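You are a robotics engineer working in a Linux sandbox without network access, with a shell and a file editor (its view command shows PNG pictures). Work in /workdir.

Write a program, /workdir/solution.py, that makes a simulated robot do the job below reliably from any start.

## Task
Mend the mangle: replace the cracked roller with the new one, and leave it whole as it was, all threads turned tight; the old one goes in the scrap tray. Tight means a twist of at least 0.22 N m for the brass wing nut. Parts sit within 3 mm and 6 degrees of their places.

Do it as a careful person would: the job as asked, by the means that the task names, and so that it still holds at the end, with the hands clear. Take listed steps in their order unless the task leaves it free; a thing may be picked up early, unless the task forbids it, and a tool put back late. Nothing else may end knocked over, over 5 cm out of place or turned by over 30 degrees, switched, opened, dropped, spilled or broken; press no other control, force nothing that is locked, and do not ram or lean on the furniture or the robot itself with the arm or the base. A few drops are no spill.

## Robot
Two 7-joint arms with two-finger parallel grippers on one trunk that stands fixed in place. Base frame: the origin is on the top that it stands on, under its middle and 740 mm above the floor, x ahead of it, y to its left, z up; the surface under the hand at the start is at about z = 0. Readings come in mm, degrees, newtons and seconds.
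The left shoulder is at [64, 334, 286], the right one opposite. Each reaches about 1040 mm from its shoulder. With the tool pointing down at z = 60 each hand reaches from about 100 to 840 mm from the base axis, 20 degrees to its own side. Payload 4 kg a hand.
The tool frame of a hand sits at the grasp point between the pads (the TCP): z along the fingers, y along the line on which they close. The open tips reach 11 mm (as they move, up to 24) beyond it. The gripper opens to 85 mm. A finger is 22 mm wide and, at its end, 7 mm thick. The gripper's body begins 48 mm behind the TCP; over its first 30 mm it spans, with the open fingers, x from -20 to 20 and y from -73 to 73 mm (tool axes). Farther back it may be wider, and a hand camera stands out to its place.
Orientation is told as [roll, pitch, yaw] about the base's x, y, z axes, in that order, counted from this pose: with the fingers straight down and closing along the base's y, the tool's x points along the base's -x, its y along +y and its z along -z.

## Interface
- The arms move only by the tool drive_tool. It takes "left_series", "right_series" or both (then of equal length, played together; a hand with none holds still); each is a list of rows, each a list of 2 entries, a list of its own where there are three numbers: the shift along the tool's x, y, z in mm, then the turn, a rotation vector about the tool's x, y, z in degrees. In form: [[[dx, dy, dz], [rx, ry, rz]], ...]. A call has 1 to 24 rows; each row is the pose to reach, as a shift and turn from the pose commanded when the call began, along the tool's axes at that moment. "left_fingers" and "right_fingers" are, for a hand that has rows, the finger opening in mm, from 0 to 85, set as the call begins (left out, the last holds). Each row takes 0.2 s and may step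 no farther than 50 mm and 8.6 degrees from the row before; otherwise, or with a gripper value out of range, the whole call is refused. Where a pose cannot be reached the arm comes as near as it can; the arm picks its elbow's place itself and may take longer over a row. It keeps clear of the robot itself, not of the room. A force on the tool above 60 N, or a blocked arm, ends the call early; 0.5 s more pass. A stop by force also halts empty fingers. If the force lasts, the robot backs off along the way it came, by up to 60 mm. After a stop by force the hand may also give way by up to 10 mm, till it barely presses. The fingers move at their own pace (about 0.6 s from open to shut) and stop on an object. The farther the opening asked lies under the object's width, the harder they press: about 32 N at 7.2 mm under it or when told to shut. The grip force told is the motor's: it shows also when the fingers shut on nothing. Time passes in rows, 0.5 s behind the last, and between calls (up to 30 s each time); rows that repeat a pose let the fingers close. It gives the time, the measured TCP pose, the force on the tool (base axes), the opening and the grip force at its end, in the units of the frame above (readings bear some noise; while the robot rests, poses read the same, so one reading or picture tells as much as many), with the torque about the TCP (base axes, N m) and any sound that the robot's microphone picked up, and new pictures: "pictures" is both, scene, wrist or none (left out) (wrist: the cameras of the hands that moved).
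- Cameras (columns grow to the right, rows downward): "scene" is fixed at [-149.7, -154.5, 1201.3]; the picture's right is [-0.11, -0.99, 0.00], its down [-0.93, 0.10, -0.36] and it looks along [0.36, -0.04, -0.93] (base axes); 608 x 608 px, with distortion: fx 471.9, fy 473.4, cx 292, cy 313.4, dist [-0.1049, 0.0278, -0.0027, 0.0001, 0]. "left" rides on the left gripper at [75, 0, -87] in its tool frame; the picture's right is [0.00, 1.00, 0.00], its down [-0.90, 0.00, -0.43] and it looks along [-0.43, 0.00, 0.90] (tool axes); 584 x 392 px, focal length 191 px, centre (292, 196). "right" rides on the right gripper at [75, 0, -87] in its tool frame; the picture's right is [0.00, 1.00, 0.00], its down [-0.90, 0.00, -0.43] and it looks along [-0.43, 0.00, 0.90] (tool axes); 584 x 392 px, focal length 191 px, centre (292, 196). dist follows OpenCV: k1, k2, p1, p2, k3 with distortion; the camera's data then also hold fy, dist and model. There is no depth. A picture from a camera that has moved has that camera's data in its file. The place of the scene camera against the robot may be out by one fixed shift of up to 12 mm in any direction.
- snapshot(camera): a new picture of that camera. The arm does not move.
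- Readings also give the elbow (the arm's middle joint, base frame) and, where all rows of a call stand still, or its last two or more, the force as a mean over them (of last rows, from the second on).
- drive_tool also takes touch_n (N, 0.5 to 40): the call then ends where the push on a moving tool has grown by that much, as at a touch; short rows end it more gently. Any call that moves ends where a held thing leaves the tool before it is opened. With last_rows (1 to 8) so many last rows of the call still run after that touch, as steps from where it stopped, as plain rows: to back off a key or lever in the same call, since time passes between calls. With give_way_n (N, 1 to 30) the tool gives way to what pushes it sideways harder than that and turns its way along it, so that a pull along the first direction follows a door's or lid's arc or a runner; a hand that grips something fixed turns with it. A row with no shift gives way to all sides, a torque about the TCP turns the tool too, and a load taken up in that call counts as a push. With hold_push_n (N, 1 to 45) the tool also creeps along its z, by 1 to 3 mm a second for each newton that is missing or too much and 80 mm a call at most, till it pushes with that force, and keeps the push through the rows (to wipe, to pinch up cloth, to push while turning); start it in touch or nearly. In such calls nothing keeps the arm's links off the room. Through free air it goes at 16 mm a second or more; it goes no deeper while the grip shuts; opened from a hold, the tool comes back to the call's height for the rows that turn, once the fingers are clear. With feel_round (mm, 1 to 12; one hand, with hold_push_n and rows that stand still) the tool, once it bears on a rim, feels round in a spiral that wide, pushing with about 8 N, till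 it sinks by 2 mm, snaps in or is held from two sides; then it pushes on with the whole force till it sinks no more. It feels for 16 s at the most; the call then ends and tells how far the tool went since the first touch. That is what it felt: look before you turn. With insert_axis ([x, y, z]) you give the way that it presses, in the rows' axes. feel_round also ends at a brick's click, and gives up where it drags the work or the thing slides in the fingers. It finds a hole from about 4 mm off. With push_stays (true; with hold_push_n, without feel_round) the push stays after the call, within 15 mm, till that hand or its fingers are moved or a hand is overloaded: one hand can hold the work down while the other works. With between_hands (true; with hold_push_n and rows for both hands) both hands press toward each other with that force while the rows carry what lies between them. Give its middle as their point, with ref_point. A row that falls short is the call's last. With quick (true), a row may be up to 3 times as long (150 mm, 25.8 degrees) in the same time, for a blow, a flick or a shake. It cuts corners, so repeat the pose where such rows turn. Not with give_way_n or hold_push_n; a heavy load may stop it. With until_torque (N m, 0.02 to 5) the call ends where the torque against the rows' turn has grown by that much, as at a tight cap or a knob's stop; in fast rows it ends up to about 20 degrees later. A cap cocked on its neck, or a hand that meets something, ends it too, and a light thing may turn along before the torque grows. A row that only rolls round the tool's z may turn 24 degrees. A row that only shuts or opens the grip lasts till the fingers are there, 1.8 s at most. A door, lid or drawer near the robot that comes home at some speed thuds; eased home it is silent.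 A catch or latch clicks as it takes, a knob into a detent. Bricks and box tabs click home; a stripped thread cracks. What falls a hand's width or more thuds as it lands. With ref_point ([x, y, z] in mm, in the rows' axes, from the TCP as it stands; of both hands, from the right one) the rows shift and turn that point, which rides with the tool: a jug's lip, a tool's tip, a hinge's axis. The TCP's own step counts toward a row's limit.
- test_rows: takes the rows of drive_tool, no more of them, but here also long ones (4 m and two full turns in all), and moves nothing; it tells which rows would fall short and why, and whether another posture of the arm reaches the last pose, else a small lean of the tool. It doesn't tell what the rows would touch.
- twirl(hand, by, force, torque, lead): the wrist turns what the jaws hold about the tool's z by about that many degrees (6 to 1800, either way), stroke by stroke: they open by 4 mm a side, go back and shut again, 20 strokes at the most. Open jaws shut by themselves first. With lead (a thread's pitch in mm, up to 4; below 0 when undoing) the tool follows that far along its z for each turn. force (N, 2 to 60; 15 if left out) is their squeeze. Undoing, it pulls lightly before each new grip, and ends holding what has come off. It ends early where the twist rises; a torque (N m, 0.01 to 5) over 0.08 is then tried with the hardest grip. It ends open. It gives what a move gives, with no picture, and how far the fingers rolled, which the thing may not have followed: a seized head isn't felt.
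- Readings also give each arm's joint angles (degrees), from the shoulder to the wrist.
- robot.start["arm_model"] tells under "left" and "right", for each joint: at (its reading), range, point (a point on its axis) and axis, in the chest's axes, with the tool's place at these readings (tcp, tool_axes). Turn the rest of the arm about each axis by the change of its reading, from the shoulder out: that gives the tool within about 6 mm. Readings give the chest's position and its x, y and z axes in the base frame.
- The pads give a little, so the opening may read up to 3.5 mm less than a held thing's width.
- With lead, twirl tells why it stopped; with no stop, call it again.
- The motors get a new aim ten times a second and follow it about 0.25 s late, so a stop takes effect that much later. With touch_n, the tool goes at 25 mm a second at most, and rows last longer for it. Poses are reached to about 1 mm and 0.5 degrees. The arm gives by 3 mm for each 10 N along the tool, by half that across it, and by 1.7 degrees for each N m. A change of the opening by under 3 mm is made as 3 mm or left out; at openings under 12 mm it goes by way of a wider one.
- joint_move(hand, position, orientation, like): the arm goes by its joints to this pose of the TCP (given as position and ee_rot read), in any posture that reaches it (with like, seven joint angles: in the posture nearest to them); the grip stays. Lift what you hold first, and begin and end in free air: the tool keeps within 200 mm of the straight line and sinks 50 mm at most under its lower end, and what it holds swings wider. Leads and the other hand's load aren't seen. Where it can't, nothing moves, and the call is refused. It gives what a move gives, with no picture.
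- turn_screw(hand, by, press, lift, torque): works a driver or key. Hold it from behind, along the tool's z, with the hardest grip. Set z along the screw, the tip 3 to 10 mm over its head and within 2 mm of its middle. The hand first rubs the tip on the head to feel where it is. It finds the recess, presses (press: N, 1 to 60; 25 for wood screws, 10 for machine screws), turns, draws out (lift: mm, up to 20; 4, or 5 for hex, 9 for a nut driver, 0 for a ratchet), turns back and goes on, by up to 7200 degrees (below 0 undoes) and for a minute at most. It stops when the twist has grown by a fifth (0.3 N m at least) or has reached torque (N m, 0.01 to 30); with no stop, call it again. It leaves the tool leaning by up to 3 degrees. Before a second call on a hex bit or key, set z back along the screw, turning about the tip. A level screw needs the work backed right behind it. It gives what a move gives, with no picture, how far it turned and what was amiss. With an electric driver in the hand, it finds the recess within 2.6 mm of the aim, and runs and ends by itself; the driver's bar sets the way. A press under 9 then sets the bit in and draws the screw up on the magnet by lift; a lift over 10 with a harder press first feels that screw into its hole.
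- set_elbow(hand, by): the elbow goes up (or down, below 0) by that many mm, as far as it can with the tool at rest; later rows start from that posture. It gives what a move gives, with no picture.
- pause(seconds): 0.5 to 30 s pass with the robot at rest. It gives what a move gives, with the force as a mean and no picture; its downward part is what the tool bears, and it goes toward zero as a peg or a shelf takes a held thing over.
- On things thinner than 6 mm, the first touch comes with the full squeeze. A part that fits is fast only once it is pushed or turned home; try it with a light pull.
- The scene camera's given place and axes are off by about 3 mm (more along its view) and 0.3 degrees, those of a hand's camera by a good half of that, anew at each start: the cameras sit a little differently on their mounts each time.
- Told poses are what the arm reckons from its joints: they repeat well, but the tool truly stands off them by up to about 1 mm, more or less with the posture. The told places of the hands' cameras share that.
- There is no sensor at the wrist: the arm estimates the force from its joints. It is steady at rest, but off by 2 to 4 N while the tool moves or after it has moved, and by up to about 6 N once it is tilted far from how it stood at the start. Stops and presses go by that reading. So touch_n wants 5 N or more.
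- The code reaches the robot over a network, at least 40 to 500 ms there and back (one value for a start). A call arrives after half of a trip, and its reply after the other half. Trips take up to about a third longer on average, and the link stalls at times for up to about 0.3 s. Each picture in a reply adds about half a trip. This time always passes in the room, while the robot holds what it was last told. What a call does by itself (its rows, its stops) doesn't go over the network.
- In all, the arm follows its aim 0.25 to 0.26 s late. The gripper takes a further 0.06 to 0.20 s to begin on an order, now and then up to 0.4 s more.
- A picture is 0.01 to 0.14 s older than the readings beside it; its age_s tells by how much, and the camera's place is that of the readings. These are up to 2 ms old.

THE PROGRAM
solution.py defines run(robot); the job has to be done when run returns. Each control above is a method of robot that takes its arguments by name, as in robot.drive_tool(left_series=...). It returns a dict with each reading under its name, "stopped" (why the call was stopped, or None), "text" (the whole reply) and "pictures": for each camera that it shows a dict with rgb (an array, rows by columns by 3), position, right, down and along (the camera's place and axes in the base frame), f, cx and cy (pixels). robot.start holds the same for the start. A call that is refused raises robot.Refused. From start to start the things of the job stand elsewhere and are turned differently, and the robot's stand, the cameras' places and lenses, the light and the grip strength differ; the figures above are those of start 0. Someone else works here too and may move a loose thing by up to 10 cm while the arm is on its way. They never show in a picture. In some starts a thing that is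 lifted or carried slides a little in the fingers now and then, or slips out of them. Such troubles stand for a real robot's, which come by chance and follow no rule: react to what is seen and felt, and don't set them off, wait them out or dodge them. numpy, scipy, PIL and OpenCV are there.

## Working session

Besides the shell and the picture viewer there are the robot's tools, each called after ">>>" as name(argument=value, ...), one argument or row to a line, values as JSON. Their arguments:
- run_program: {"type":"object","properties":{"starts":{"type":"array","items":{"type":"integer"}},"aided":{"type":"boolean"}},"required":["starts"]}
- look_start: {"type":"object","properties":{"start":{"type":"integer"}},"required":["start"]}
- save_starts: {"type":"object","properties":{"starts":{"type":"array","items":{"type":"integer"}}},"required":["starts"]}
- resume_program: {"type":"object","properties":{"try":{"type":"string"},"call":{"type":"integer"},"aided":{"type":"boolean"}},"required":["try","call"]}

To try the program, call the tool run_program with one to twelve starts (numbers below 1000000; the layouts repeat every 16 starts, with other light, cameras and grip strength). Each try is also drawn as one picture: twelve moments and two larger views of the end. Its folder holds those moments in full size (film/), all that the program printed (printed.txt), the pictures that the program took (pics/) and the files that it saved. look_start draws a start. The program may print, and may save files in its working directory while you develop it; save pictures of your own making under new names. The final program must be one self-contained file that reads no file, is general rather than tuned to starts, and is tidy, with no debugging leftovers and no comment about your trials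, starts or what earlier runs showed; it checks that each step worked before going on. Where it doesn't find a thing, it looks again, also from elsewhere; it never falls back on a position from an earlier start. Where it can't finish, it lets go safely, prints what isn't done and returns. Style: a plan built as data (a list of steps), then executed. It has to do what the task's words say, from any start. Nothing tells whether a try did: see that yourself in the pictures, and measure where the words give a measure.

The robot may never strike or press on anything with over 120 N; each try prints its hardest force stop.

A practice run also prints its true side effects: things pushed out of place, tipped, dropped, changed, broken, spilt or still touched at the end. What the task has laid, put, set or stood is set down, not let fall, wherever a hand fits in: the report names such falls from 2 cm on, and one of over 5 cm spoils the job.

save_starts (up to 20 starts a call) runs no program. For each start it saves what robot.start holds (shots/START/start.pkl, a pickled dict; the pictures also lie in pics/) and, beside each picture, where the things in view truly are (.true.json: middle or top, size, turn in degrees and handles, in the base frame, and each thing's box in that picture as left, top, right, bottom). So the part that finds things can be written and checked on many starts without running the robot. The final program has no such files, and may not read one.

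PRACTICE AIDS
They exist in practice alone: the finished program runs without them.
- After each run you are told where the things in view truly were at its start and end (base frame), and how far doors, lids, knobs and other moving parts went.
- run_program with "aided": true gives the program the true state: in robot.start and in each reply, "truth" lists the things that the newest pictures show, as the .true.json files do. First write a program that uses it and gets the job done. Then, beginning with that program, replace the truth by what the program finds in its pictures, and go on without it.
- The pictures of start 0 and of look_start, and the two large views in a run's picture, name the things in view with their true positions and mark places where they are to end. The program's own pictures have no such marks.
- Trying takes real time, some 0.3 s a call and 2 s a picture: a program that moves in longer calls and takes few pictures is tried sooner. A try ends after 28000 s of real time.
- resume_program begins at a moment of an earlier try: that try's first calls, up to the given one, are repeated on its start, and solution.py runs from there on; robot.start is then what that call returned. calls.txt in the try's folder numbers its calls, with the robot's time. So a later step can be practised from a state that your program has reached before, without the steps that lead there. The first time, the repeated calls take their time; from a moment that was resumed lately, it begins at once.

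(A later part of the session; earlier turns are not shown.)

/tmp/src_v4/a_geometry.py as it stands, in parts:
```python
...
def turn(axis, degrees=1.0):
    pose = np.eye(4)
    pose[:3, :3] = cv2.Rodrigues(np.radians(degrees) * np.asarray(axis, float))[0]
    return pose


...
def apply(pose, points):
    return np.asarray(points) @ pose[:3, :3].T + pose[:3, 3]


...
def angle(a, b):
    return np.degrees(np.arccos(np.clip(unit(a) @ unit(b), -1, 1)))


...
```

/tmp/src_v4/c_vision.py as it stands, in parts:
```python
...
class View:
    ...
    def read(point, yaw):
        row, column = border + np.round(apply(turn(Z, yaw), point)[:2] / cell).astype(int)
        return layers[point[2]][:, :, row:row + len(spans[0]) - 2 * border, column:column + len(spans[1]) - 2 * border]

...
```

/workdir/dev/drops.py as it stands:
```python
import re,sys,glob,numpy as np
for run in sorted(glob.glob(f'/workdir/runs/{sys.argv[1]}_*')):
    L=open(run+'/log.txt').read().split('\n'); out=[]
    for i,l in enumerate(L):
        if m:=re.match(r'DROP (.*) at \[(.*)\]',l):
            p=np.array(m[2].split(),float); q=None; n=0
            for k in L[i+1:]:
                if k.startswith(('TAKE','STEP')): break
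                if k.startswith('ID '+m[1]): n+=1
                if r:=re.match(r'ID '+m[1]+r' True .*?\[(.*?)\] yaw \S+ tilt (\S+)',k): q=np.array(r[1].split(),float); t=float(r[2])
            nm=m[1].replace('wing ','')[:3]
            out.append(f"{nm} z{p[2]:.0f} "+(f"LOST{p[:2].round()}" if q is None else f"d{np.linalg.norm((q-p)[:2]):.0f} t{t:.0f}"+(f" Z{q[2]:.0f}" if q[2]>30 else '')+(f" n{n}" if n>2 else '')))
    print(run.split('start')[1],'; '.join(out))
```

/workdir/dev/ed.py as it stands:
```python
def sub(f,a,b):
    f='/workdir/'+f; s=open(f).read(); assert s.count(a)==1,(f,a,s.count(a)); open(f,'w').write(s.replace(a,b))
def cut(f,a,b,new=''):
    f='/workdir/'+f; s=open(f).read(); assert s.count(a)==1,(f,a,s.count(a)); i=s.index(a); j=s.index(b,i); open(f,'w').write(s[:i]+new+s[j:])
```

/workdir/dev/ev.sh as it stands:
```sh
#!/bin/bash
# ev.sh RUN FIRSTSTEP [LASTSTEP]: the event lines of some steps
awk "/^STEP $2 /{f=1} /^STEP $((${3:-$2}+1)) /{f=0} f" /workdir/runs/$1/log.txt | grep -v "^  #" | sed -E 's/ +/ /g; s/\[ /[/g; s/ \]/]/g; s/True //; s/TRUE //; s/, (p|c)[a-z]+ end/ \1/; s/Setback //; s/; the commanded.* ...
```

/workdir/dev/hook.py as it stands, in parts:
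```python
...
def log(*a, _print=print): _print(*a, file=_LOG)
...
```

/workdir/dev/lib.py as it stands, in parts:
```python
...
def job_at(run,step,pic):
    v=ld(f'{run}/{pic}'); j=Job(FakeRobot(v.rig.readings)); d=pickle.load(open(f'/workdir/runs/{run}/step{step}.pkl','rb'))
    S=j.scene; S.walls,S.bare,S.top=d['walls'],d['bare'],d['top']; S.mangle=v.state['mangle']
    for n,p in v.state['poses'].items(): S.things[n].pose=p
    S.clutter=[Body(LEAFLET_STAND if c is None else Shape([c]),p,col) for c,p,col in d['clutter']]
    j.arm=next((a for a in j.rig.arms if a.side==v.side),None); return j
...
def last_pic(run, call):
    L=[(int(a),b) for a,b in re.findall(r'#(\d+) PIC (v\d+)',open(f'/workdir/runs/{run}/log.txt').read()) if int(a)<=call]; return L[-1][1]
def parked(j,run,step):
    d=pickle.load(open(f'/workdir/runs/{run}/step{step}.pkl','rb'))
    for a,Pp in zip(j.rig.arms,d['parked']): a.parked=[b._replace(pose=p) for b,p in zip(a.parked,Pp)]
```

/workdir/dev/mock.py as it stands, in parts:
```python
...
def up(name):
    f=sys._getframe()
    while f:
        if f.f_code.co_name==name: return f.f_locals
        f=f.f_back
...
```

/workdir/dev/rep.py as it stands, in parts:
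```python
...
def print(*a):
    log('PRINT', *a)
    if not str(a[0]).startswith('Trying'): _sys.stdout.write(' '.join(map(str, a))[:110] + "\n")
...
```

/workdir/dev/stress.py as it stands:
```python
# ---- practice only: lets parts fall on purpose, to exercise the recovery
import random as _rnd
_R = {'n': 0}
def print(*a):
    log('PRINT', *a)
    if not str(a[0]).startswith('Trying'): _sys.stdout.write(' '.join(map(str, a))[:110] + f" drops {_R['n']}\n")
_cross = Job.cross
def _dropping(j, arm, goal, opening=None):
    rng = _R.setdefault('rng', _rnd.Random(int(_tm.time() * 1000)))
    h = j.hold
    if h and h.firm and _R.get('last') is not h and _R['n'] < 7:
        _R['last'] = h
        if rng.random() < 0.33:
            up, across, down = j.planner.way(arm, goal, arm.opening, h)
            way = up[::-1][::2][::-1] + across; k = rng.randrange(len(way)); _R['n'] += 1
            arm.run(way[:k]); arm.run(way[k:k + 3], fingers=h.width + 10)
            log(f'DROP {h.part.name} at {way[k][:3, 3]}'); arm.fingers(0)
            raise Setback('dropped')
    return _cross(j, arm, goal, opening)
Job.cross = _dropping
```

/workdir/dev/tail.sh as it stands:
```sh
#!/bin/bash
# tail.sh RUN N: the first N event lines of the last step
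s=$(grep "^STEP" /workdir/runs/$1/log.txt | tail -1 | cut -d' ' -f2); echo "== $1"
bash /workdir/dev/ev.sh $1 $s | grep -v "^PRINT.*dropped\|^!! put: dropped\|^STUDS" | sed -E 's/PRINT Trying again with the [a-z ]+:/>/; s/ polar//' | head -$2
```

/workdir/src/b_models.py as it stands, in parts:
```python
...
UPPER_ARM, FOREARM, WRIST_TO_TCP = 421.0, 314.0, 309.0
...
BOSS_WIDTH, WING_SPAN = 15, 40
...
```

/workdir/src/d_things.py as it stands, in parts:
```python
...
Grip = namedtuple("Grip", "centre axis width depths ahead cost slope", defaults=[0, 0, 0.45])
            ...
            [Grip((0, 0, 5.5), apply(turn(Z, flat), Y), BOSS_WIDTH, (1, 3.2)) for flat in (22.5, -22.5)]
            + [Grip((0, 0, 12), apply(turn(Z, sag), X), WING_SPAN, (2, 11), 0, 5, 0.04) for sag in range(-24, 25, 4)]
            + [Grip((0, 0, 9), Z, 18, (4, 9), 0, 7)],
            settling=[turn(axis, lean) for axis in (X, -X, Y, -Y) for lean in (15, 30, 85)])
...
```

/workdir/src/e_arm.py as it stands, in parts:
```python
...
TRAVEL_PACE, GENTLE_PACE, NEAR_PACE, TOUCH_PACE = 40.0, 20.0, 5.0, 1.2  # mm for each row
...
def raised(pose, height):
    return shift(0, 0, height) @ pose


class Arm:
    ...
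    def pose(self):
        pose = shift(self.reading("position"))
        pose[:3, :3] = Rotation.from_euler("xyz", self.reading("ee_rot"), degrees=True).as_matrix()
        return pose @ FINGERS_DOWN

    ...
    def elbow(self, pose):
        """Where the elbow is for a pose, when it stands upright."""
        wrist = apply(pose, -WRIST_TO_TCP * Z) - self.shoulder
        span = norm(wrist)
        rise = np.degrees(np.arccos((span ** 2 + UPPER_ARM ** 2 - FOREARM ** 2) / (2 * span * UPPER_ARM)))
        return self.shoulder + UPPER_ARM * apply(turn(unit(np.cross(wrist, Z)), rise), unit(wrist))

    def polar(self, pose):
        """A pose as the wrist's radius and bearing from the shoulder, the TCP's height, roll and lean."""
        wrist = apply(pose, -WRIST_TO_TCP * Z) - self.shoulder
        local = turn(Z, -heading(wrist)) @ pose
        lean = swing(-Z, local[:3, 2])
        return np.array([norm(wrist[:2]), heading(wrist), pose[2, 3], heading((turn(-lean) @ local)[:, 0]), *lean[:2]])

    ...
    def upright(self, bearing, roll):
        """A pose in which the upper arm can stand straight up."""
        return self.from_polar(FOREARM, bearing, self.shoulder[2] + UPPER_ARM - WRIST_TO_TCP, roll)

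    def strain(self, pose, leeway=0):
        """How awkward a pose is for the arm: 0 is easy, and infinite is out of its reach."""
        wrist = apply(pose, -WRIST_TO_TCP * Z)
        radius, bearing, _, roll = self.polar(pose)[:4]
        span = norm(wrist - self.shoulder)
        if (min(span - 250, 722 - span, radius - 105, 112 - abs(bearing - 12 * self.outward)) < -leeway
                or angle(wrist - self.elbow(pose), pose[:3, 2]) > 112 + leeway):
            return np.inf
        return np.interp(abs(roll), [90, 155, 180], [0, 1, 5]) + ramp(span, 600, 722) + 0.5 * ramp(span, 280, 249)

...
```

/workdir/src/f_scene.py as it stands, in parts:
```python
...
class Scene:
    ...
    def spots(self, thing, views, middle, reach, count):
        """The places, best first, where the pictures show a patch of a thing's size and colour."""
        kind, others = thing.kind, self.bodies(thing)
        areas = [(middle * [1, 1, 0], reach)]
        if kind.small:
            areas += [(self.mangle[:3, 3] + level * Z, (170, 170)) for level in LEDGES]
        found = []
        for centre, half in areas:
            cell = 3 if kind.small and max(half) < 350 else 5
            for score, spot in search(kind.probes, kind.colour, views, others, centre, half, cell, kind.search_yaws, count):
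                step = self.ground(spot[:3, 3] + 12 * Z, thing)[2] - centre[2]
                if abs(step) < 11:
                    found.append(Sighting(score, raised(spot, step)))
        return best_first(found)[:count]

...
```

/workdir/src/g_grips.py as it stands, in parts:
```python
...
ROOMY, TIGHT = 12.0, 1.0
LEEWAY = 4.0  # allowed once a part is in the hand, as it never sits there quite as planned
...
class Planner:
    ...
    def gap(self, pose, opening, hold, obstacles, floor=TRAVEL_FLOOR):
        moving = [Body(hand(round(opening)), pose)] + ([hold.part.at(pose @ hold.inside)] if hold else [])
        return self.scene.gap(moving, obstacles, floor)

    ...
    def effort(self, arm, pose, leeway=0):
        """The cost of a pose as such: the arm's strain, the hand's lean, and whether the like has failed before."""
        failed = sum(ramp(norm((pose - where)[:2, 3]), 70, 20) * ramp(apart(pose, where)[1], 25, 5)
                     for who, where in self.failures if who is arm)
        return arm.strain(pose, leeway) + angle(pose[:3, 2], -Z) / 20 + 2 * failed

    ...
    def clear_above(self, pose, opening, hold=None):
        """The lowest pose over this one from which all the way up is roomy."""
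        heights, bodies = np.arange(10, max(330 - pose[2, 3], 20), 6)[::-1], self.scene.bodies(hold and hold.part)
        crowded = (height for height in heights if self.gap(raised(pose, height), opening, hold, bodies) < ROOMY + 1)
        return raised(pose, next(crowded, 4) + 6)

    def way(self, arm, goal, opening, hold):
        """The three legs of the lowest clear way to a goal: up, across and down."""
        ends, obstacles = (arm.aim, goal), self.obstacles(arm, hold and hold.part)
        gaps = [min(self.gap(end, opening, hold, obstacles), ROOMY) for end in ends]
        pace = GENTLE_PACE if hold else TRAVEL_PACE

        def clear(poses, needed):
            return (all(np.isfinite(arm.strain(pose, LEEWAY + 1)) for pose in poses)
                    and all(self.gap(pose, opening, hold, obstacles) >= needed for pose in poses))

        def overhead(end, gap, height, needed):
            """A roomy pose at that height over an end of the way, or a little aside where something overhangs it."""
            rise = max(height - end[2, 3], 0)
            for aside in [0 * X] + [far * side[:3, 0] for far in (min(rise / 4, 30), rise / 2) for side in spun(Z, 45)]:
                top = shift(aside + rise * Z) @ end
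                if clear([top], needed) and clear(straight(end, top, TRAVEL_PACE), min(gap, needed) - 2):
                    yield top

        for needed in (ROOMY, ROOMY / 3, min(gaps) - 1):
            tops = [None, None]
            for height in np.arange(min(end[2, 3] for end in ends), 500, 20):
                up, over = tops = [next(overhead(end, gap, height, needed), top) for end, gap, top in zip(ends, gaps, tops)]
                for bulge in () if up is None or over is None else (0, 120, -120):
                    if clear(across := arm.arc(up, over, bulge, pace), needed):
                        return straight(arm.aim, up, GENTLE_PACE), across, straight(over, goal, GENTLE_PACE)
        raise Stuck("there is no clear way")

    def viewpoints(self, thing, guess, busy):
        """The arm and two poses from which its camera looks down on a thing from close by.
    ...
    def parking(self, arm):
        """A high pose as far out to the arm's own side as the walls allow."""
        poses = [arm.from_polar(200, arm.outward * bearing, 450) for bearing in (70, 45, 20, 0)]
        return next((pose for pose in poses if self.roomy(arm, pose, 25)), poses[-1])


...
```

```bash
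cd /workdir; cat > /tmp/ed3.py <<'E'
exec(open('/workdir/dev/ed.py').read())
D,E_,F,G,H='src/d_things.py','src/e_arm.py','src/f_scene.py','src/g_grips.py','src/h_job.py'
sub(D,'''Grip((0, 0, 12), apply(turn(Z, sag), X), WING_SPAN, (2, 11), 0, 5, 0.04) for sag in range(-24, 25, 4)]''','''Grip((0, 0, 12), apply(turn(Z, sag), X), WING_SPAN, (depth, 11), 0, cost, 0.04)
               for sag in range(-24, 25, 4) for depth, cost in ((6.8, 5), (4.5, 9))]''')
sub(D,'''[Grip((0, 0, 9), Z, 18, (4, 9), 0, 7)]''','''[Grip((0, 0, 9), Z, 18, (4, 9), 0, 8)]''')
sub(F,'''        for centre, half in areas:
''','''        for centre, half in areas if views else ():
''')
cut(G,'''        """The lowest pose over this one''','''    def way(self''','''        """The lowest pose over this one from which all the way up is roomy, or as roomy as it gets."""
        heights, bodies = np.arange(10, max(330 - pose[2, 3], 20), 6)[::-1], self.scene.bodies(hold and hold.part)
        needed = min(self.gap(raised(pose, 500), opening, hold, bodies) - 0.1, ROOMY + 1)
        crowded = (height for height in heights if self.gap(raised(pose, height), opening, hold, bodies) < needed)
        return raised(pose, next(crowded, 4) + 6)

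''')
sub(G,'''        pace = GENTLE_PACE if hold else TRAVEL_PACE
''','''        leeway = next((extra for extra in (0, 4, 8, 16) if np.isfinite(arm.strain(arm.aim, extra))), 30) + LEEWAY + 1
        pace = GENTLE_PACE if hold else TRAVEL_PACE
''')
sub(G,'''arm.strain(pose, LEEWAY + 1)''','''arm.strain(pose, leeway)''')
E
python /tmp/ed3.py; cat > /tmp/e1.py <<'E'
exec(open('/workdir/dev/lib.py').read())
def at_end(run,step):
    j=job_at(run,step,last_pic(run,9999)); parked(j,run,step)
    l=[l for l in open(f'/workdir/runs/{run}/log.txt') if ' drive ' in l][-1]; m=re.match(r'  #(\d+) drive (.) (\S+) n\d+ t\S+ p(\S+) r(\S+) .* w(\S+) .* q(\S+) ez',l)
    a=j.arm=j.rig.arms[m[2]=='r']
    for k,i in (('position',4),('ee_rot',5),('grip_width',6),('joint angles',7)): j.rig.readings[a.side+'_'+k]=eval(m[i])
    a.aim=a.pose; return j,a
for run,step in (('031_start27',38),('025_start1',7),('025_start3',16)):
    j,a=at_end(run,step); t=time.time()
    try: w=j.planner.way(a,a.upright(0,0),a.opening,None); print(run,a.polar(a.aim),[len(x) for x in w],w[0][-1][:3,3],time.time()-t)
    except Stuck as e: print(run,a.polar(a.aim),e,time.time()-t)
s=j.scene.things['spring, plain end']; a,P=j.planner.viewpoints(s,s.pose,a); print(a.side,[a.polar(p) for p in P])
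for p in P:
    a.aim=p; print([len(x) for x in j.planner.way(a,j.planner.parking(a),a.opening,None)])
E
python /tmp/e1.py
```

```text
031_start27 [598.22 -39.87 333.2   78.88  24.23  35.82] [3, 17, 1] [457.06 153.64 353.2 ] 0.09118175506591797
025_start1 [710.9  -65.85  88.1   -4.35   0.2   -0.02] [13, 25, 1] [ 352.  -218.4  288.1] 0.5815200805664062
025_start3 [ 665.86 -112.71   94.9   112.78   22.85    9.9 ] [19, 29, 4] [ -67.  -122.6  414.9] 0.49912333488464355
left [array([278.99, -86.65, 210.74,  -3.22,  -1.4 , -24.96]), array([309.71, -99.07, 223.42,   9.19,   3.99, -24.68])]
[15, 17, 4]
[14, 20, 3]/workdir/src/e_arm.py:80: RuntimeWarning: invalid value encountered in arccos
  rise = np.degrees(np.arccos((span ** 2 + UPPER_ARM ** 2 - FOREARM ** 2) / (2 * span * UPPER_ARM)))
```

```bash
cd /workdir; python - <<'E'
exec(open('/workdir/dev/ed.py').read())
sub('src/e_arm.py','''                or angle(wrist - self.elbow(pose)''','''                or span > UPPER_ARM + FOREARM - 3 or angle(wrist - self.elbow(pose)''')
sub('dev/stress.py',"_R['n'] < 7","_R['n'] < 5")
sub('dev/stress.py',"rng.random() < 0.33","rng.random() < 0.25")
sub('dev/stress.py',"way = up[::-1][::2][::-1] + across; k = rng.randrange(len(way))","way = up + across; k = rng.randrange(min(len(way), 30))")
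E
python /tmp/e1.py 2>&1 | head -3; python dev/build.py hook spy stress && (python dev/mock.py 3 | tail -2; python dev/mock.py 11 0.02 | tail -2)
```

```text
031_start27 [598.22 -39.87 333.2   78.88  24.23  35.82] [3, 17, 1] [457.06 153.64 353.2 ] 0.09038591384887695
025_start1 [710.9  -65.85  88.1   -4.35   0.2   -0.02] [13, 25, 1] [ 352.  -218.4  288.1] 0.5852053165435791
025_start3 [ 665.86 -112.71   94.9   112.78   22.85    9.9 ] [19, 29, 4] [ -67.  -122.6  414.9] 0.5136840343475342
1914 lines
The mangle is mended. drops 5
551 calls 1186 s drops 5
The mangle is mended. drops 4
569 calls 1225 s drops 4
```

>>> run_program(
  starts=[0,1,2,3,5,6,7,8,9,10,11,13],
  aided=true,
)

```text
start 0: the program ran to its end; ended at 2092 s after 1048 calls; force stops 0; side effects: none; picture: runs/032_start0/film.png
truly, at the start (base frame, mm): new roller middle [237.0, -59.0, 23.0], turned -178.0 degrees; pressure bar middle [245.0, -250.0, 186.0], turned -90.0 degrees; bearing block middle [245.0, -119.0, 137.0], turned 90.0 degrees; bearing block middle [245.0, -380.0, 137.0], turned -90.0 degrees; brass wing nut middle [245.0, -109.0, 204.0], turned -90.0 degrees; brass wing nut middle [245.0, -391.0, 204.0], turned -90.0 degrees; cracked roller middle [245.0, -250.0, 126.0], turned -90.0 degrees; mangle scrap top [170.0, -610.0, 4.0], turned -90.0 degrees; mangle leaflet middle [476.0, 173.0, 133.0], turned -90.0 degrees; table mangle crank middle [245.0, -282.0, 74.0], turned to 0.0 degrees (shut 0.0, open 360.0)
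truly, at the end (base frame, mm): new roller middle [245.0, -250.0, 126.0], turned -90.0 degrees; pressure bar middle [245.0, -249.0, 186.0], turned -90.0 degrees; bearing block middle [244.0, -118.0, 137.0], turned 88.0 degrees; bearing block middle [245.0, -381.0, 137.0], turned -90.0 degrees; brass wing nut middle [245.0, -109.0, 204.0], turned -19.0 degrees; brass wing nut middle [245.0, -391.0, 204.0], turned 29.0 degrees; cracked roller middle [171.0, -610.0, 26.0], turned -180.0 degrees; mangle scrap top [170.0, -610.0, 4.0], turned -90.0 degrees
truly, parts that move: table mangle crank turns from 0 (shut) to 360 (open) degrees: 0 at the start, 0 to 0 on the way, 0 at the end
The mangle is mended. drops 5

start 1: the program ran to its end; ended at 1576 s after 940 calls; force stops 0; side effects: none; picture: runs/032_start1/film.png
truly, at the start (base frame, mm): new roller middle [78.0, 104.0, 28.0], turned 7.0 degrees; pressure bar middle [195.0, -200.0, 186.0], turned -90.0 degrees; bearing block middle [195.0, -69.0, 137.0], turned 90.0 degrees; coil spring middle [195.0, -59.0, 163.0], turned -90.0 degrees; bearing block middle [195.0, -330.0, 137.0], turned -90.0 degrees; coil spring middle [195.0, -341.0, 163.0], turned -90.0 degrees; brass wing nut middle [195.0, -59.0, 204.0], turned -90.0 degrees; brass wing nut middle [195.0, -341.0, 204.0], turned -90.0 degrees; cracked roller middle [195.0, -200.0, 126.0], turned -90.0 degrees; mangle scrap top [120.0, -560.0, 4.0], turned -90.0 degrees; mangle leaflet middle [382.0, 183.0, 133.0], turned -93.0 degrees
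truly, at the end (base frame, mm): new roller middle [195.0, -201.0, 126.0], turned 90.0 degrees; pressure bar middle [196.0, -200.0, 186.0], turned -90.0 degrees; bearing block middle [194.0, -70.0, 137.0], turned 90.0 degrees; coil spring middle [196.0, -58.0, 163.0], turned -81.0 degrees; bearing block middle [196.0, -331.0, 137.0], turned -91.0 degrees; coil spring middle [195.0, -341.0, 163.0], turned -94.0 degrees; brass wing nut middle [195.0, -59.0, 204.0], turned -61.0 degrees; brass wing nut middle [195.0, -341.0, 204.0], turned -95.0 degrees; cracked roller middle [120.0, -558.0, 26.0], turned -180.0 degrees; mangle scrap top [120.0, -560.0, 4.0], turned -90.0 degrees; scrap tray middle [120.0, -560.0, 14.0], turned -90.0 degrees; mangle leaflet middle [382.0, 183.0, 133.0], turned -93.0 degrees
truly, parts that move: table mangle crank turns from 0 (shut) to 360 (open) degrees: 0 at the start, 0 to 0 on the way, 0 at the end
The mangle is mended. drops 2

start 2: the program ran to its end; ended at 1760 s after 991 calls; force stops 0; side effects: none; picture: runs/032_start2/film.png
truly, at the start (base frame, mm): new roller middle [81.0, 142.0, 23.0], turned -153.0 degrees; pressure bar middle [245.0, 150.0, 186.0], turned -90.0 degrees; bearing block middle [245.0, 281.0, 137.0], turned 90.0 degrees; bearing block middle [245.0, 20.0, 137.0], turned -90.0 degrees; brass wing nut middle [245.0, 291.0, 204.0], turned -90.0 degrees; brass wing nut middle [245.0, 9.0, 204.0], turned -90.0 degrees; cracked roller middle [245.0, 150.0, 126.0], turned -90.0 degrees; mangle scrap top [170.0, -210.0, 4.0], turned -90.0 degrees; table mangle crank middle [245.0, 118.0, 74.0], turned to 0.0 degrees (shut 0.0, open 360.0)
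truly, at the end (base frame, mm): new roller middle [245.0, 150.0, 126.0], turned -90.0 degrees; pressure bar middle [246.0, 151.0, 186.0], turned -90.0 degrees; bearing block middle [246.0, 280.0, 137.0], turned 90.0 degrees; bearing block middle [245.0, 20.0, 137.0], turned -90.0 degrees; coil spring middle [244.0, 9.0, 163.0], turned -173.0 degrees; brass wing nut middle [245.0, 291.0, 204.0], turned -102.0 degrees; brass wing nut middle [245.0, 9.0, 204.0], turned -62.0 degrees; cracked roller middle [168.0, -218.0, 26.0], turned 179.0 degrees; mangle scrap top [167.0, -217.0, 4.0], turned -91.0 degrees
truly, parts that move: table mangle crank turns from 0 (shut) to 360 (open) degrees: 0 at the start, -11.5 to 0 on the way, -11.5 at the end
The mangle is mended. drops 5

start 3: the program ran to its end; ended at 978 s after 568 calls; force stops 0; side effects: none; picture: runs/032_start3/film.png
truly, at the start (base frame, mm): new roller middle [184.0, -48.0, 28.0], turned -1.0 degrees; pressure bar middle [245.0, -300.0, 186.0], turned -90.0 degrees; bearing block middle [245.0, -169.0, 137.0], turned 90.0 degrees; coil spring middle [245.0, -159.0, 163.0], turned -90.0 degrees; bearing block middle [245.0, -431.0, 137.0], turned -90.0 degrees; coil spring middle [245.0, -441.0, 163.0], turned -90.0 degrees; brass wing nut middle [245.0, -159.0, 204.0], turned -90.0 degrees; brass wing nut middle [245.0, -441.0, 204.0], turned -90.0 degrees; cracked roller middle [245.0, -300.0, 126.0], turned -90.0 degrees; mangle scrap top [170.0, -660.0, 4.0], turned -90.0 degrees; mangle leaflet middle [449.0, 70.0, 133.0], turned -84.0 degrees; table mangle crank middle [245.0, -333.0, 74.0], turned to 0.0 degrees (shut 0.0, open 360.0); roller rest middle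 [185.0, -9.0, 6.0], turned -91.0 degrees
truly, at the end (base frame, mm): new roller middle [245.0, -301.0, 126.0], turned -90.0 degrees; pressure bar middle [251.0, -811.0, 8.0], turned 0.0 degrees; bearing block middle [475.0, -214.0, 11.0], turned 1.0 degrees; coil spring middle [430.0, -269.0, 15.0], turned -88.0 degrees; bearing block middle [552.0, -668.0, 16.0], turned 173.0 degrees; coil spring middle [410.0, -430.0, 15.0], turned 90.0 degrees; brass wing nut middle [69.0, -150.0, 11.0], turned 180.0 degrees; brass wing nut middle [467.0, -488.0, 8.0], turned -137.0 degrees; cracked roller middle [171.0, -662.0, 26.0], turned -180.0 degrees; mangle scrap top [170.0, -660.0, 4.0], turned -90.0 degrees; table mangle crank middle [245.0, -333.0, 74.0], turned to 0.0 degrees (shut 0.0, open 360.0)
truly, parts that move: table mangle crank turns from 0 (shut) to 360 (open) degrees: 0 at the start, 0 to 0 on the way, 0 at the end
Stopped: the block, crank end could not be brought to its place. Not done: refit the block, crank end; refit t drops 4

start 5: the program ran to its end; ended at 1409 s after 844 calls; force stops 0; side effects: none; picture: runs/032_start5/film.png
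truly, at the start (base frame, mm): new roller middle [206.0, -15.0, 28.0], turned -30.0 degrees; pressure bar middle [195.0, -300.0, 186.0], turned -90.0 degrees; bearing block middle [195.0, -169.0, 137.0], turned 90.0 degrees; coil spring middle [195.0, -159.0, 163.0], turned -90.0 degrees; bearing block middle [195.0, -431.0, 137.0], turned -90.0 degrees; coil spring middle [195.0, -441.0, 163.0], turned -90.0 degrees; brass wing nut middle [195.0, -159.0, 204.0], turned -90.0 degrees; brass wing nut middle [195.0, -441.0, 204.0], turned -90.0 degrees; cracked roller middle [195.0, -300.0, 126.0], turned -90.0 degrees; mangle scrap top [120.0, -660.0, 4.0], turned -90.0 degrees; mangle leaflet middle [439.0, 69.0, 133.0], turned -89.0 degrees; table mangle crank middle [195.0, -333.0, 74.0], turned to 0.0 degrees (shut 0.0, open 360.0); roller rest middle [226.0, 19.0, 6.0], turned -120.0 degrees
truly, at the end (base frame, mm): new roller middle [194.0, -301.0, 126.0], turned -90.0 degrees; pressure bar middle [403.0, -360.0, 17.0], turned -78.0 degrees; bearing block middle [195.0, -169.0, 137.0], turned 90.0 degrees; coil spring middle [317.0, 169.0, 10.0], turned -41.0 degrees; bearing block middle [195.0, -431.0, 137.0], turned -90.0 degrees; coil spring middle [195.0, -442.0, 163.0], turned -8.0 degrees; brass wing nut middle [328.0, -550.0, 11.0], turned -115.0 degrees; cracked roller middle [114.0, -663.0, 26.0], turned 180.0 degrees; mangle scrap top [115.0, -662.0, 4.0], turned -90.0 degrees; table mangle crank middle [195.0, -333.0, 74.0], turned to 0.0 degrees (shut 0.0, open 360.0)
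truly, parts that move: table mangle crank turns from 0 (shut) to 360 (open) degrees: 0 at the start, 0 to 0 on the way, 0 at the end
Stopped: the spring, plain end could not be brought to its place. Not done: refit the spring, plain end; refit drops 5

start 6: the program ran to its end; ended at 1044 s after 477 calls; force stops 0; side effects: none; picture: runs/032_start6/film.png
truly, at the start (base frame, mm): new roller middle [226.0, -55.0, 23.0], turned 178.0 degrees; pressure bar middle [245.0, -250.0, 186.0], turned -90.0 degrees; bearing block middle [245.0, -119.0, 137.0], turned 90.0 degrees; coil spring middle [245.0, -109.0, 163.0], turned -90.0 degrees; bearing block middle [245.0, -381.0, 137.0], turned -90.0 degrees; coil spring middle [245.0, -391.0, 163.0], turned -90.0 degrees; brass wing nut middle [245.0, -109.0, 204.0], turned -90.0 degrees; brass wing nut middle [245.0, -391.0, 204.0], turned -90.0 degrees; cracked roller middle [245.0, -250.0, 126.0], turned -90.0 degrees; mangle scrap top [170.0, -610.0, 4.0], turned -90.0 degrees; mangle leaflet middle [438.0, 220.0, 133.0], turned -90.0 degrees; table mangle crank middle [245.0, -283.0, 74.0], turned to 0.0 degrees (shut 0.0, open 360.0)
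truly, at the end (base frame, mm): new roller middle [226.0, -55.0, 23.0], turned 178.0 degrees; pressure bar middle [492.0, -268.0, 8.0], turned -90.0 degrees; bearing block middle [245.0, -119.0, 137.0], turned 90.0 degrees; coil spring middle [568.0, 47.0, 10.0], turned -30.0 degrees; bearing block middle [245.0, -381.0, 137.0], turned -90.0 degrees; coil spring middle [245.0, -391.0, 163.0], turned -90.0 degrees; brass wing nut middle [410.0, -131.0, 11.0], turned -89.0 degrees; brass wing nut middle [410.0, -390.0, 11.0], turned -120.0 degrees; cracked roller middle [245.0, -250.0, 126.0], turned -90.0 degrees; mangle scrap top [170.0, -610.0, 4.0], turned -90.0 degrees; mangle leaflet middle [438.0, 221.0, 133.0], turned -90.0 degrees
truly, parts that move: table mangle crank turns from 0 (shut) to 360 (open) degrees: 0 at the start, 0 to 0 on the way, 0 at the end
Stopped: the spring, plain end is nowhere to be seen. Not done: take off the spring, plain end; take off the s drops 1

start 7: the program ran to its end; ended at 959 s after 548 calls; force stops 0; side effects: mangle old was dropped, not set down; picture: runs/032_start7/film.png
truly, at the start (base frame, mm): new roller middle [93.0, 110.0, 28.0], turned 4.0 degrees; pressure bar middle [195.0, -200.0, 186.0], turned -90.0 degrees; bearing block middle [195.0, -69.0, 137.0], turned 90.0 degrees; coil spring middle [195.0, -59.0, 163.0], turned -90.0 degrees; bearing block middle [195.0, -331.0, 137.0], turned -90.0 degrees; coil spring middle [195.0, -341.0, 163.0], turned -90.0 degrees; brass wing nut middle [195.0, -59.0, 204.0], turned -90.0 degrees; brass wing nut middle [195.0, -341.0, 204.0], turned -90.0 degrees; cracked roller middle [195.0, -200.0, 126.0], turned -90.0 degrees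; mangle scrap top [120.0, -560.0, 4.0], turned -90.0 degrees; table mangle crank middle [195.0, -233.0, 74.0], turned to 0.0 degrees (shut 0.0, open 360.0); mangle leaflet middle [361.0, 242.0, 133.0], turned -87.0 degrees
truly, at the end (base frame, mm): new roller middle [93.0, 110.0, 28.0], turned 4.0 degrees; pressure bar middle [210.0, -730.0, 8.0], turned 180.0 degrees; bearing block middle [391.0, -249.0, 11.0], turned 90.0 degrees; coil spring middle [371.0, -170.0, 15.0], turned -90.0 degrees; bearing block middle [351.0, -450.0, 11.0], turned 60.0 degrees; coil spring middle [531.0, -481.0, 10.0], turned 101.0 degrees; brass wing nut middle [371.0, -89.0, 11.0], turned -30.0 degrees; brass wing nut middle [371.0, -351.0, 11.0], turned 120.0 degrees; cracked roller middle [217.0, -201.0, 132.0], turned -93.0 degrees; mangle scrap top [120.0, -560.0, 4.0], turned -90.0 degrees; mangle leaflet middle [361.0, 242.0, 133.0], turned -87.0 degrees; scrap tray middle [120.0, -560.0, 14.0], turned -90.0 degrees
truly, parts that move: table mangle crank turns from 0 (shut) to 360 (open) degrees: 0 at the start, 0 to 0 on the way, 0 at the end
Stopped: the cracked roller is nowhere to be seen. Not done: lay the cracked roller in the scrap tray; fit the drops 2

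start 8: the program ran to its end; ended at 1726 s after 928 calls; force stops 0; side effects: mangle wing0 on the floor; picture: runs/032_start8/film.png
truly, at the start (base frame, mm): new roller middle [209.0, -36.0, 23.0], turned -173.0 degrees; pressure bar middle [195.0, -250.0, 186.0], turned -90.0 degrees; bearing block middle [195.0, -119.0, 137.0], turned 90.0 degrees; coil spring middle [195.0, -109.0, 163.0], turned -90.0 degrees; bearing block middle [195.0, -380.0, 137.0], turned -90.0 degrees; brass wing nut middle [195.0, -109.0, 204.0], turned -90.0 degrees; brass wing nut middle [195.0, -391.0, 204.0], turned -90.0 degrees; cracked roller middle [195.0, -250.0, 126.0], turned -90.0 degrees; mangle scrap top [120.0, -610.0, 4.0], turned -90.0 degrees; mangle leaflet middle [415.0, 220.0, 133.0], turned -89.0 degrees; table mangle crank middle [195.0, -282.0, 74.0], turned to 0.0 degrees (shut 0.0, open 360.0)
truly, at the end (base frame, mm): new roller middle [195.0, -251.0, 126.0], turned 90.0 degrees; pressure bar middle [365.0, -271.0, 8.0], turned -92.0 degrees; bearing block middle [333.0, -176.0, 16.0], turned -77.0 degrees; coil spring middle [495.0, -78.0, 15.0], turned -143.0 degrees; bearing block middle [194.0, -380.0, 137.0], turned -89.0 degrees; coil spring middle [259.0, -497.0, 10.0], turned -25.0 degrees; brass wing nut middle [387.0, -389.0, 11.0], turned -65.0 degrees; cracked roller middle [118.0, -634.0, 26.0], turned 171.0 degrees; mangle scrap top [118.0, -634.0, 4.0], turned -99.0 degrees; mangle leaflet middle [415.0, 220.0, 133.0], turned -89.0 degrees; table mangle crank middle [195.0, -282.0, 74.0], turned to 0.0 degrees (shut 0.0, open 360.0)
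truly, parts that move: table mangle crank turns from 0 (shut) to 360 (open) degrees: 0 at the start, 0 to 0 on the way, 0 at the end
Stopped: the block, plain end could not be brought to its place. Not done: refit the block, plain end; refit t drops 5

start 9: the program ran to its end; ended at 1478 s after 826 calls; force stops 0; side effects: none; picture: runs/032_start9/film.png
truly, at the start (base frame, mm): new roller middle [203.0, -2.0, 23.0], turned -180.0 degrees; pressure bar middle [195.0, -200.0, 186.0], turned -90.0 degrees; bearing block middle [195.0, -69.0, 137.0], turned 90.0 degrees; bearing block middle [195.0, -330.0, 137.0], turned -90.0 degrees; brass wing nut middle [195.0, -59.0, 204.0], turned -90.0 degrees; brass wing nut middle [195.0, -341.0, 204.0], turned -90.0 degrees; cracked roller middle [195.0, -200.0, 126.0], turned -90.0 degrees; mangle scrap top [120.0, -560.0, 4.0], turned -90.0 degrees; mangle leaflet middle [449.0, 200.0, 133.0], turned -90.0 degrees; table mangle crank middle [195.0, -232.0, 74.0], turned to 0.0 degrees (shut 0.0, open 360.0)
truly, at the end (base frame, mm): new roller middle [196.0, -201.0, 126.0], turned -90.0 degrees; pressure bar middle [196.0, -200.0, 186.0], turned -90.0 degrees; bearing block middle [196.0, -70.0, 137.0], turned 89.0 degrees; bearing block middle [196.0, -331.0, 137.0], turned -90.0 degrees; brass wing nut middle [195.0, -59.0, 204.0], turned -57.0 degrees; brass wing nut middle [195.0, -341.0, 204.0], turned 91.0 degrees; cracked roller middle [119.0, -558.0, 26.0], turned 180.0 degrees; mangle scrap top [120.0, -560.0, 4.0], turned -90.0 degrees; scrap tray middle [120.0, -560.0, 14.0], turned -90.0 degrees
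truly, parts that move: table mangle crank turns from 0 (shut) to 360 (open) degrees: 0 at the start, 0 to 0 on the way, 0 at the end
The mangle is mended. drops 1

start 10: the program ran to its end; ended at 1580 s after 876 calls; force stops 0; side effects: none; picture: runs/032_start10/film.png
truly, at the start (base frame, mm): new roller middle [220.0, 73.0, 28.0], turned -27.0 degrees; pressure bar middle [245.0, -250.0, 186.0], turned -90.0 degrees; bearing block middle [245.0, -119.0, 137.0], turned 90.0 degrees; coil spring middle [245.0, -109.0, 163.0], turned -90.0 degrees; bearing block middle [245.0, -380.0, 137.0], turned -90.0 degrees; coil spring middle [245.0, -391.0, 163.0], turned -90.0 degrees; brass wing nut middle [245.0, -109.0, 204.0], turned -90.0 degrees; brass wing nut middle [245.0, -391.0, 204.0], turned -90.0 degrees; cracked roller middle [245.0, -250.0, 126.0], turned -90.0 degrees; mangle scrap top [170.0, -610.0, 4.0], turned -90.0 degrees; mangle leaflet middle [495.0, 186.0, 133.0], turned -91.0 degrees; table mangle crank middle [245.0, -282.0, 74.0], turned to 0.0 degrees (shut 0.0, open 360.0)
truly, at the end (base frame, mm): new roller middle [246.0, -250.0, 126.0], turned -90.0 degrees; pressure bar middle [245.0, -250.0, 186.0], turned -90.0 degrees; bearing block middle [245.0, -119.0, 137.0], turned 90.0 degrees; coil spring middle [245.0, -110.0, 163.0], turned -90.0 degrees; bearing block middle [245.0, -381.0, 137.0], turned -90.0 degrees; coil spring middle [245.0, -392.0, 163.0], turned -159.0 degrees; brass wing nut middle [378.0, -26.0, 8.0], turned 62.0 degrees; brass wing nut middle [245.0, -391.0, 204.0], turned 31.0 degrees; cracked roller middle [170.0, -611.0, 26.0], turned 0.0 degrees; mangle scrap top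 [170.0, -612.0, 4.0], turned -90.0 degrees
truly, parts that move: table mangle crank turns from 0 (shut) to 360 (open) degrees: 0 at the start, 0 to 0 on the way, 0 at the end
Stopped: the wing nut, plain end could not be brought to its place. Not done: refit the wing nut, plain end; s drops 4

start 11: the program ran to its end; ended at 1849 s after 1071 calls; force stops 0; side effects: none; picture: runs/032_start11/film.png
truly, at the start (base frame, mm): new roller middle [333.0, 287.0, 23.0], turned -93.0 degrees; pressure bar middle [245.0, 150.0, 186.0], turned -90.0 degrees; bearing block middle [245.0, 281.0, 137.0], turned 90.0 degrees; coil spring middle [245.0, 291.0, 163.0], turned -90.0 degrees; bearing block middle [245.0, 19.0, 137.0], turned -90.0 degrees; coil spring middle [245.0, 9.0, 163.0], turned -90.0 degrees; brass wing nut middle [245.0, 291.0, 204.0], turned -90.0 degrees; brass wing nut middle [245.0, 9.0, 204.0], turned -90.0 degrees; cracked roller middle [245.0, 150.0, 126.0], turned -90.0 degrees; mangle scrap top [170.0, -210.0, 4.0], turned -90.0 degrees; table mangle crank middle [245.0, 117.0, 74.0], turned to 0.0 degrees (shut 0.0, open 360.0)
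truly, at the end (base frame, mm): new roller middle [245.0, 150.0, 126.0], turned -90.0 degrees; pressure bar middle [246.0, 150.0, 186.0], turned -90.0 degrees; bearing block middle [245.0, 280.0, 137.0], turned 90.0 degrees; coil spring middle [245.0, 292.0, 163.0], turned 13.0 degrees; bearing block middle [245.0, 20.0, 137.0], turned -90.0 degrees; coil spring middle [246.0, 8.0, 163.0], turned 53.0 degrees; brass wing nut middle [245.0, 291.0, 204.0], turned 24.0 degrees; brass wing nut middle [245.0, 9.0, 204.0], turned -15.0 degrees; cracked roller middle [169.0, -209.0, 26.0], turned 0.0 degrees; mangle scrap top [170.0, -210.0, 4.0], turned -90.0 degrees
truly, parts that move: table mangle crank turns from 0 (shut) to 360 (open) degrees: 0 at the start, 0 to 0 on the way, 0 at the end
The mangle is mended. drops 5

start 13: the program ran to its end; ended at 2105 s after 1164 calls; force stops 0; side effects: none; picture: runs/032_start13/film.png
truly, at the start (base frame, mm): new roller middle [183.0, 66.0, 28.0], turned 31.0 degrees; pressure bar middle [245.0, -250.0, 186.0], turned -90.0 degrees; bearing block middle [245.0, -119.0, 137.0], turned 90.0 degrees; coil spring middle [245.0, -109.0, 163.0], turned -90.0 degrees; bearing block middle [245.0, -381.0, 137.0], turned -90.0 degrees; coil spring middle [245.0, -391.0, 163.0], turned -90.0 degrees; brass wing nut middle [245.0, -109.0, 204.0], turned -90.0 degrees; brass wing nut middle [245.0, -391.0, 204.0], turned -90.0 degrees; cracked roller middle [245.0, -250.0, 126.0], turned -90.0 degrees; mangle scrap top [170.0, -610.0, 4.0], turned -90.0 degrees; mangle leaflet middle [453.0, 147.0, 133.0], turned -88.0 degrees; table mangle crank middle [245.0, -283.0, 74.0], turned to 0.0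 degrees (shut 0.0, open 360.0)
truly, at the end (base frame, mm): new roller middle [244.0, -250.0, 126.0], turned 90.0 degrees; pressure bar middle [246.0, -250.0, 186.0], turned -90.0 degrees; bearing block middle [245.0, -119.0, 137.0], turned 90.0 degrees; coil spring middle [246.0, -108.0, 163.0], turned -39.0 degrees; bearing block middle [246.0, -380.0, 137.0], turned -90.0 degrees; coil spring middle [245.0, -390.0, 163.0], turned -70.0 degrees; brass wing nut middle [245.0, -109.0, 204.0], turned -32.0 degrees; brass wing nut middle [245.0, -391.0, 204.0], turned -103.0 degrees; cracked roller middle [169.0, -609.0, 26.0], turned -180.0 degrees; mangle scrap top [170.0, -610.0, 4.0], turned -90.0 degrees
truly, parts that move: table mangle crank turns from 0 (shut) to 360 (open) degrees: 0 at the start, 0 to 0 on the way, 0 at the end
The mangle is mended. drops 5
```

```bash
cd /workdir; python dev/drops.py 032; for r in 3 5 10; do bash dev/tail.sh 032_start$r 12 | cut -c1-120; done
```

```text
0 pre z242 d209 t1; blo z236 d56 t90; blo z110 d42 t90; blo z88 d97 t90 n3; blo z243 d135 t90 n3
1 blo z236 d78 t0; spr z116 d25 t90
10 cra z212 d98 t0; cra z190 d92 t0; cra z92 d12 t0; nut z194 d109 t88 n12
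11 nut z168 d5 t1; blo z244 d76 t180; blo z396 d93 t90; blo z96 d31 t90
13 blo z254 d255 t90 n7; cra z183 d59 t0; blo z136 d67 t90; blo z109 d138 t90 n4; blo z92 d65 t90
2 pre z142 d42 t0; spr z145 d97 t90; blo z240 d67 t90; cra z270 d91 t11 Z39; spr z255 d93 t90
3 nut z161 d24 t90; blo z255 d9 t0 Z126; blo z241 d11 t0; blo z241 d159 t90 n12
5 pre z248 d194 t90 n3; spr z215 d11 t0 n3; cra z166 d35 t0; new z271 d56 t0 Z33; spr z129 d130 t90 n12
6 spr z244 d234 t173 n15
7 spr z231 d279 t90 n3; cra z231 LOST[ 218. -189.]
8 nut z173 d11 t0; pre z249 d139 t3; spr z238 d81 t90; blo z246 d218 t0 n3; blo z236 d82 t90 n3
9 blo z232 d129 t0
== 032_start3
STEP 12 refit the block c #477 t851.2 cpu84
ID block c q0.67 max0.67 n1 [383.7 -560.2 0.] yaw -120.5 tilt 0.0 err [-0.9 1. 0.] yaw -121.0 tilt 0
TAKE block c right w32 [388.2 -552.4 34.6] [396.5 -34.1 34.6 -86.4 0. -0.] #483
PUT block c Seat #488
DROP block c at [430.2 -561.8 241.4]
ID block c q0.0 max0.55 n7 [541.8 -677.4 16.] yaw 172.6 tilt 90.0 err [1.8 0.1 0.] yaw 173.0 tilt 90
ID block c q0.62 max0.62 n1 [540. -676.9 16.] yaw 173.3 tilt 90.0 err [-0.1 0.8 0.] yaw 173.0 tilt 90
> no grip reaches it
ID block c q0.57 max0.58 n7 [539.8 -676.5 16.] yaw 173.7 tilt 90.0 err [-0.3 1.3 0.] yaw 173.0 tilt 90
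> no grip reaches it
ID block c q0.61 max0.61 n1 [540.2 -676.9 16.] yaw 173.3 tilt 90.0 err [0.1 0.8 0.] yaw 173.0 tilt 90
> no grip reaches it
== 032_start5
STEP 15 refit the spring p #742 t1286.4 cpu100
ID spring p q0.65 max0.65 n1 [130.7 129.8 15.] yaw 90.0 tilt 0.0 err [0.7 -0.2 -0.] yaw -89.0 tilt 0
TAKE spring p right w21 [130.7 129.8 33.8] [465. 81.3 33.8 8.8 0. -0.] #750
PUT spring p Seat #755
DROP spring p at [190.1 140. 129.3]
ID spring p q0.0 max0.45 n12 [318. 168.3 10.5] yaw 138.7 tilt 90.0 err [1. -0.7 0.5] yaw -41.0 tilt 90
ID spring p q0.44 max0.45 n12 [317.2 169. 10.5] yaw 139.0 tilt 90.0 err [0.2 0. 0.5] yaw -41.0 tilt 90
> no grip reaches it
ID spring p q0.4 max0.4 n7 [317.2 169.1 10.5] yaw 138.9 tilt 90.0 err [0.2 0.1 0.5] yaw -41.0 tilt 90
> no grip reaches it
ID spring p q0.44 max0.44 n12 [317.1 169.1 10.5] yaw 138.7 tilt 90.0 err [0.1 0.1 0.5] yaw -41.0 tilt 90
> no grip reaches it
== 032_start10
STEP 18 refit the wing nut p #782 t1429.6 cpu100
ID wing nut p q0.6 max0.61 n6 [422.8 -161. -0.6] yaw 26.0 tilt 1.6 err [-0.3 0.7 -1.1] yaw 26.0 tilt 0
TAKE wing nut p right w15 [422.8 -161.7 26.6] [397. 23.9 26.6 -20.3 1.3 -0.5] #789
PUT wing nut p Seat #794
DROP wing nut p at [442.5 -124.4 193.6]
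ID wing nut p q0.0 max0.57 n22 [386.2 -30.9 7.8] yaw 62.5 tilt 88.3 err [-1. -0. 0.1] yaw 62.0 tilt 90
ID wing nut p q0.55 max0.57 n22 [387.1 -30.6 8.8] yaw 62.4 tilt 89.7 err [-0.2 0.2 0.8] yaw 62.0 tilt 90
> no grip reaches it
ID wing nut p q0.55 max0.57 n22 [386.7 -30.4 8.6] yaw 62.5 tilt 89.1 err [-0.6 0.5 0.8] yaw 62.0 tilt 90
> no grip reaches it
ID wing nut p q0.53 max0.55 n22 [386.8 -30.6 7.6] yaw 62.8 tilt 88.9 err [-0.5 0.3 -0.2] yaw 62.0 tilt 90
> no grip reaches it
```

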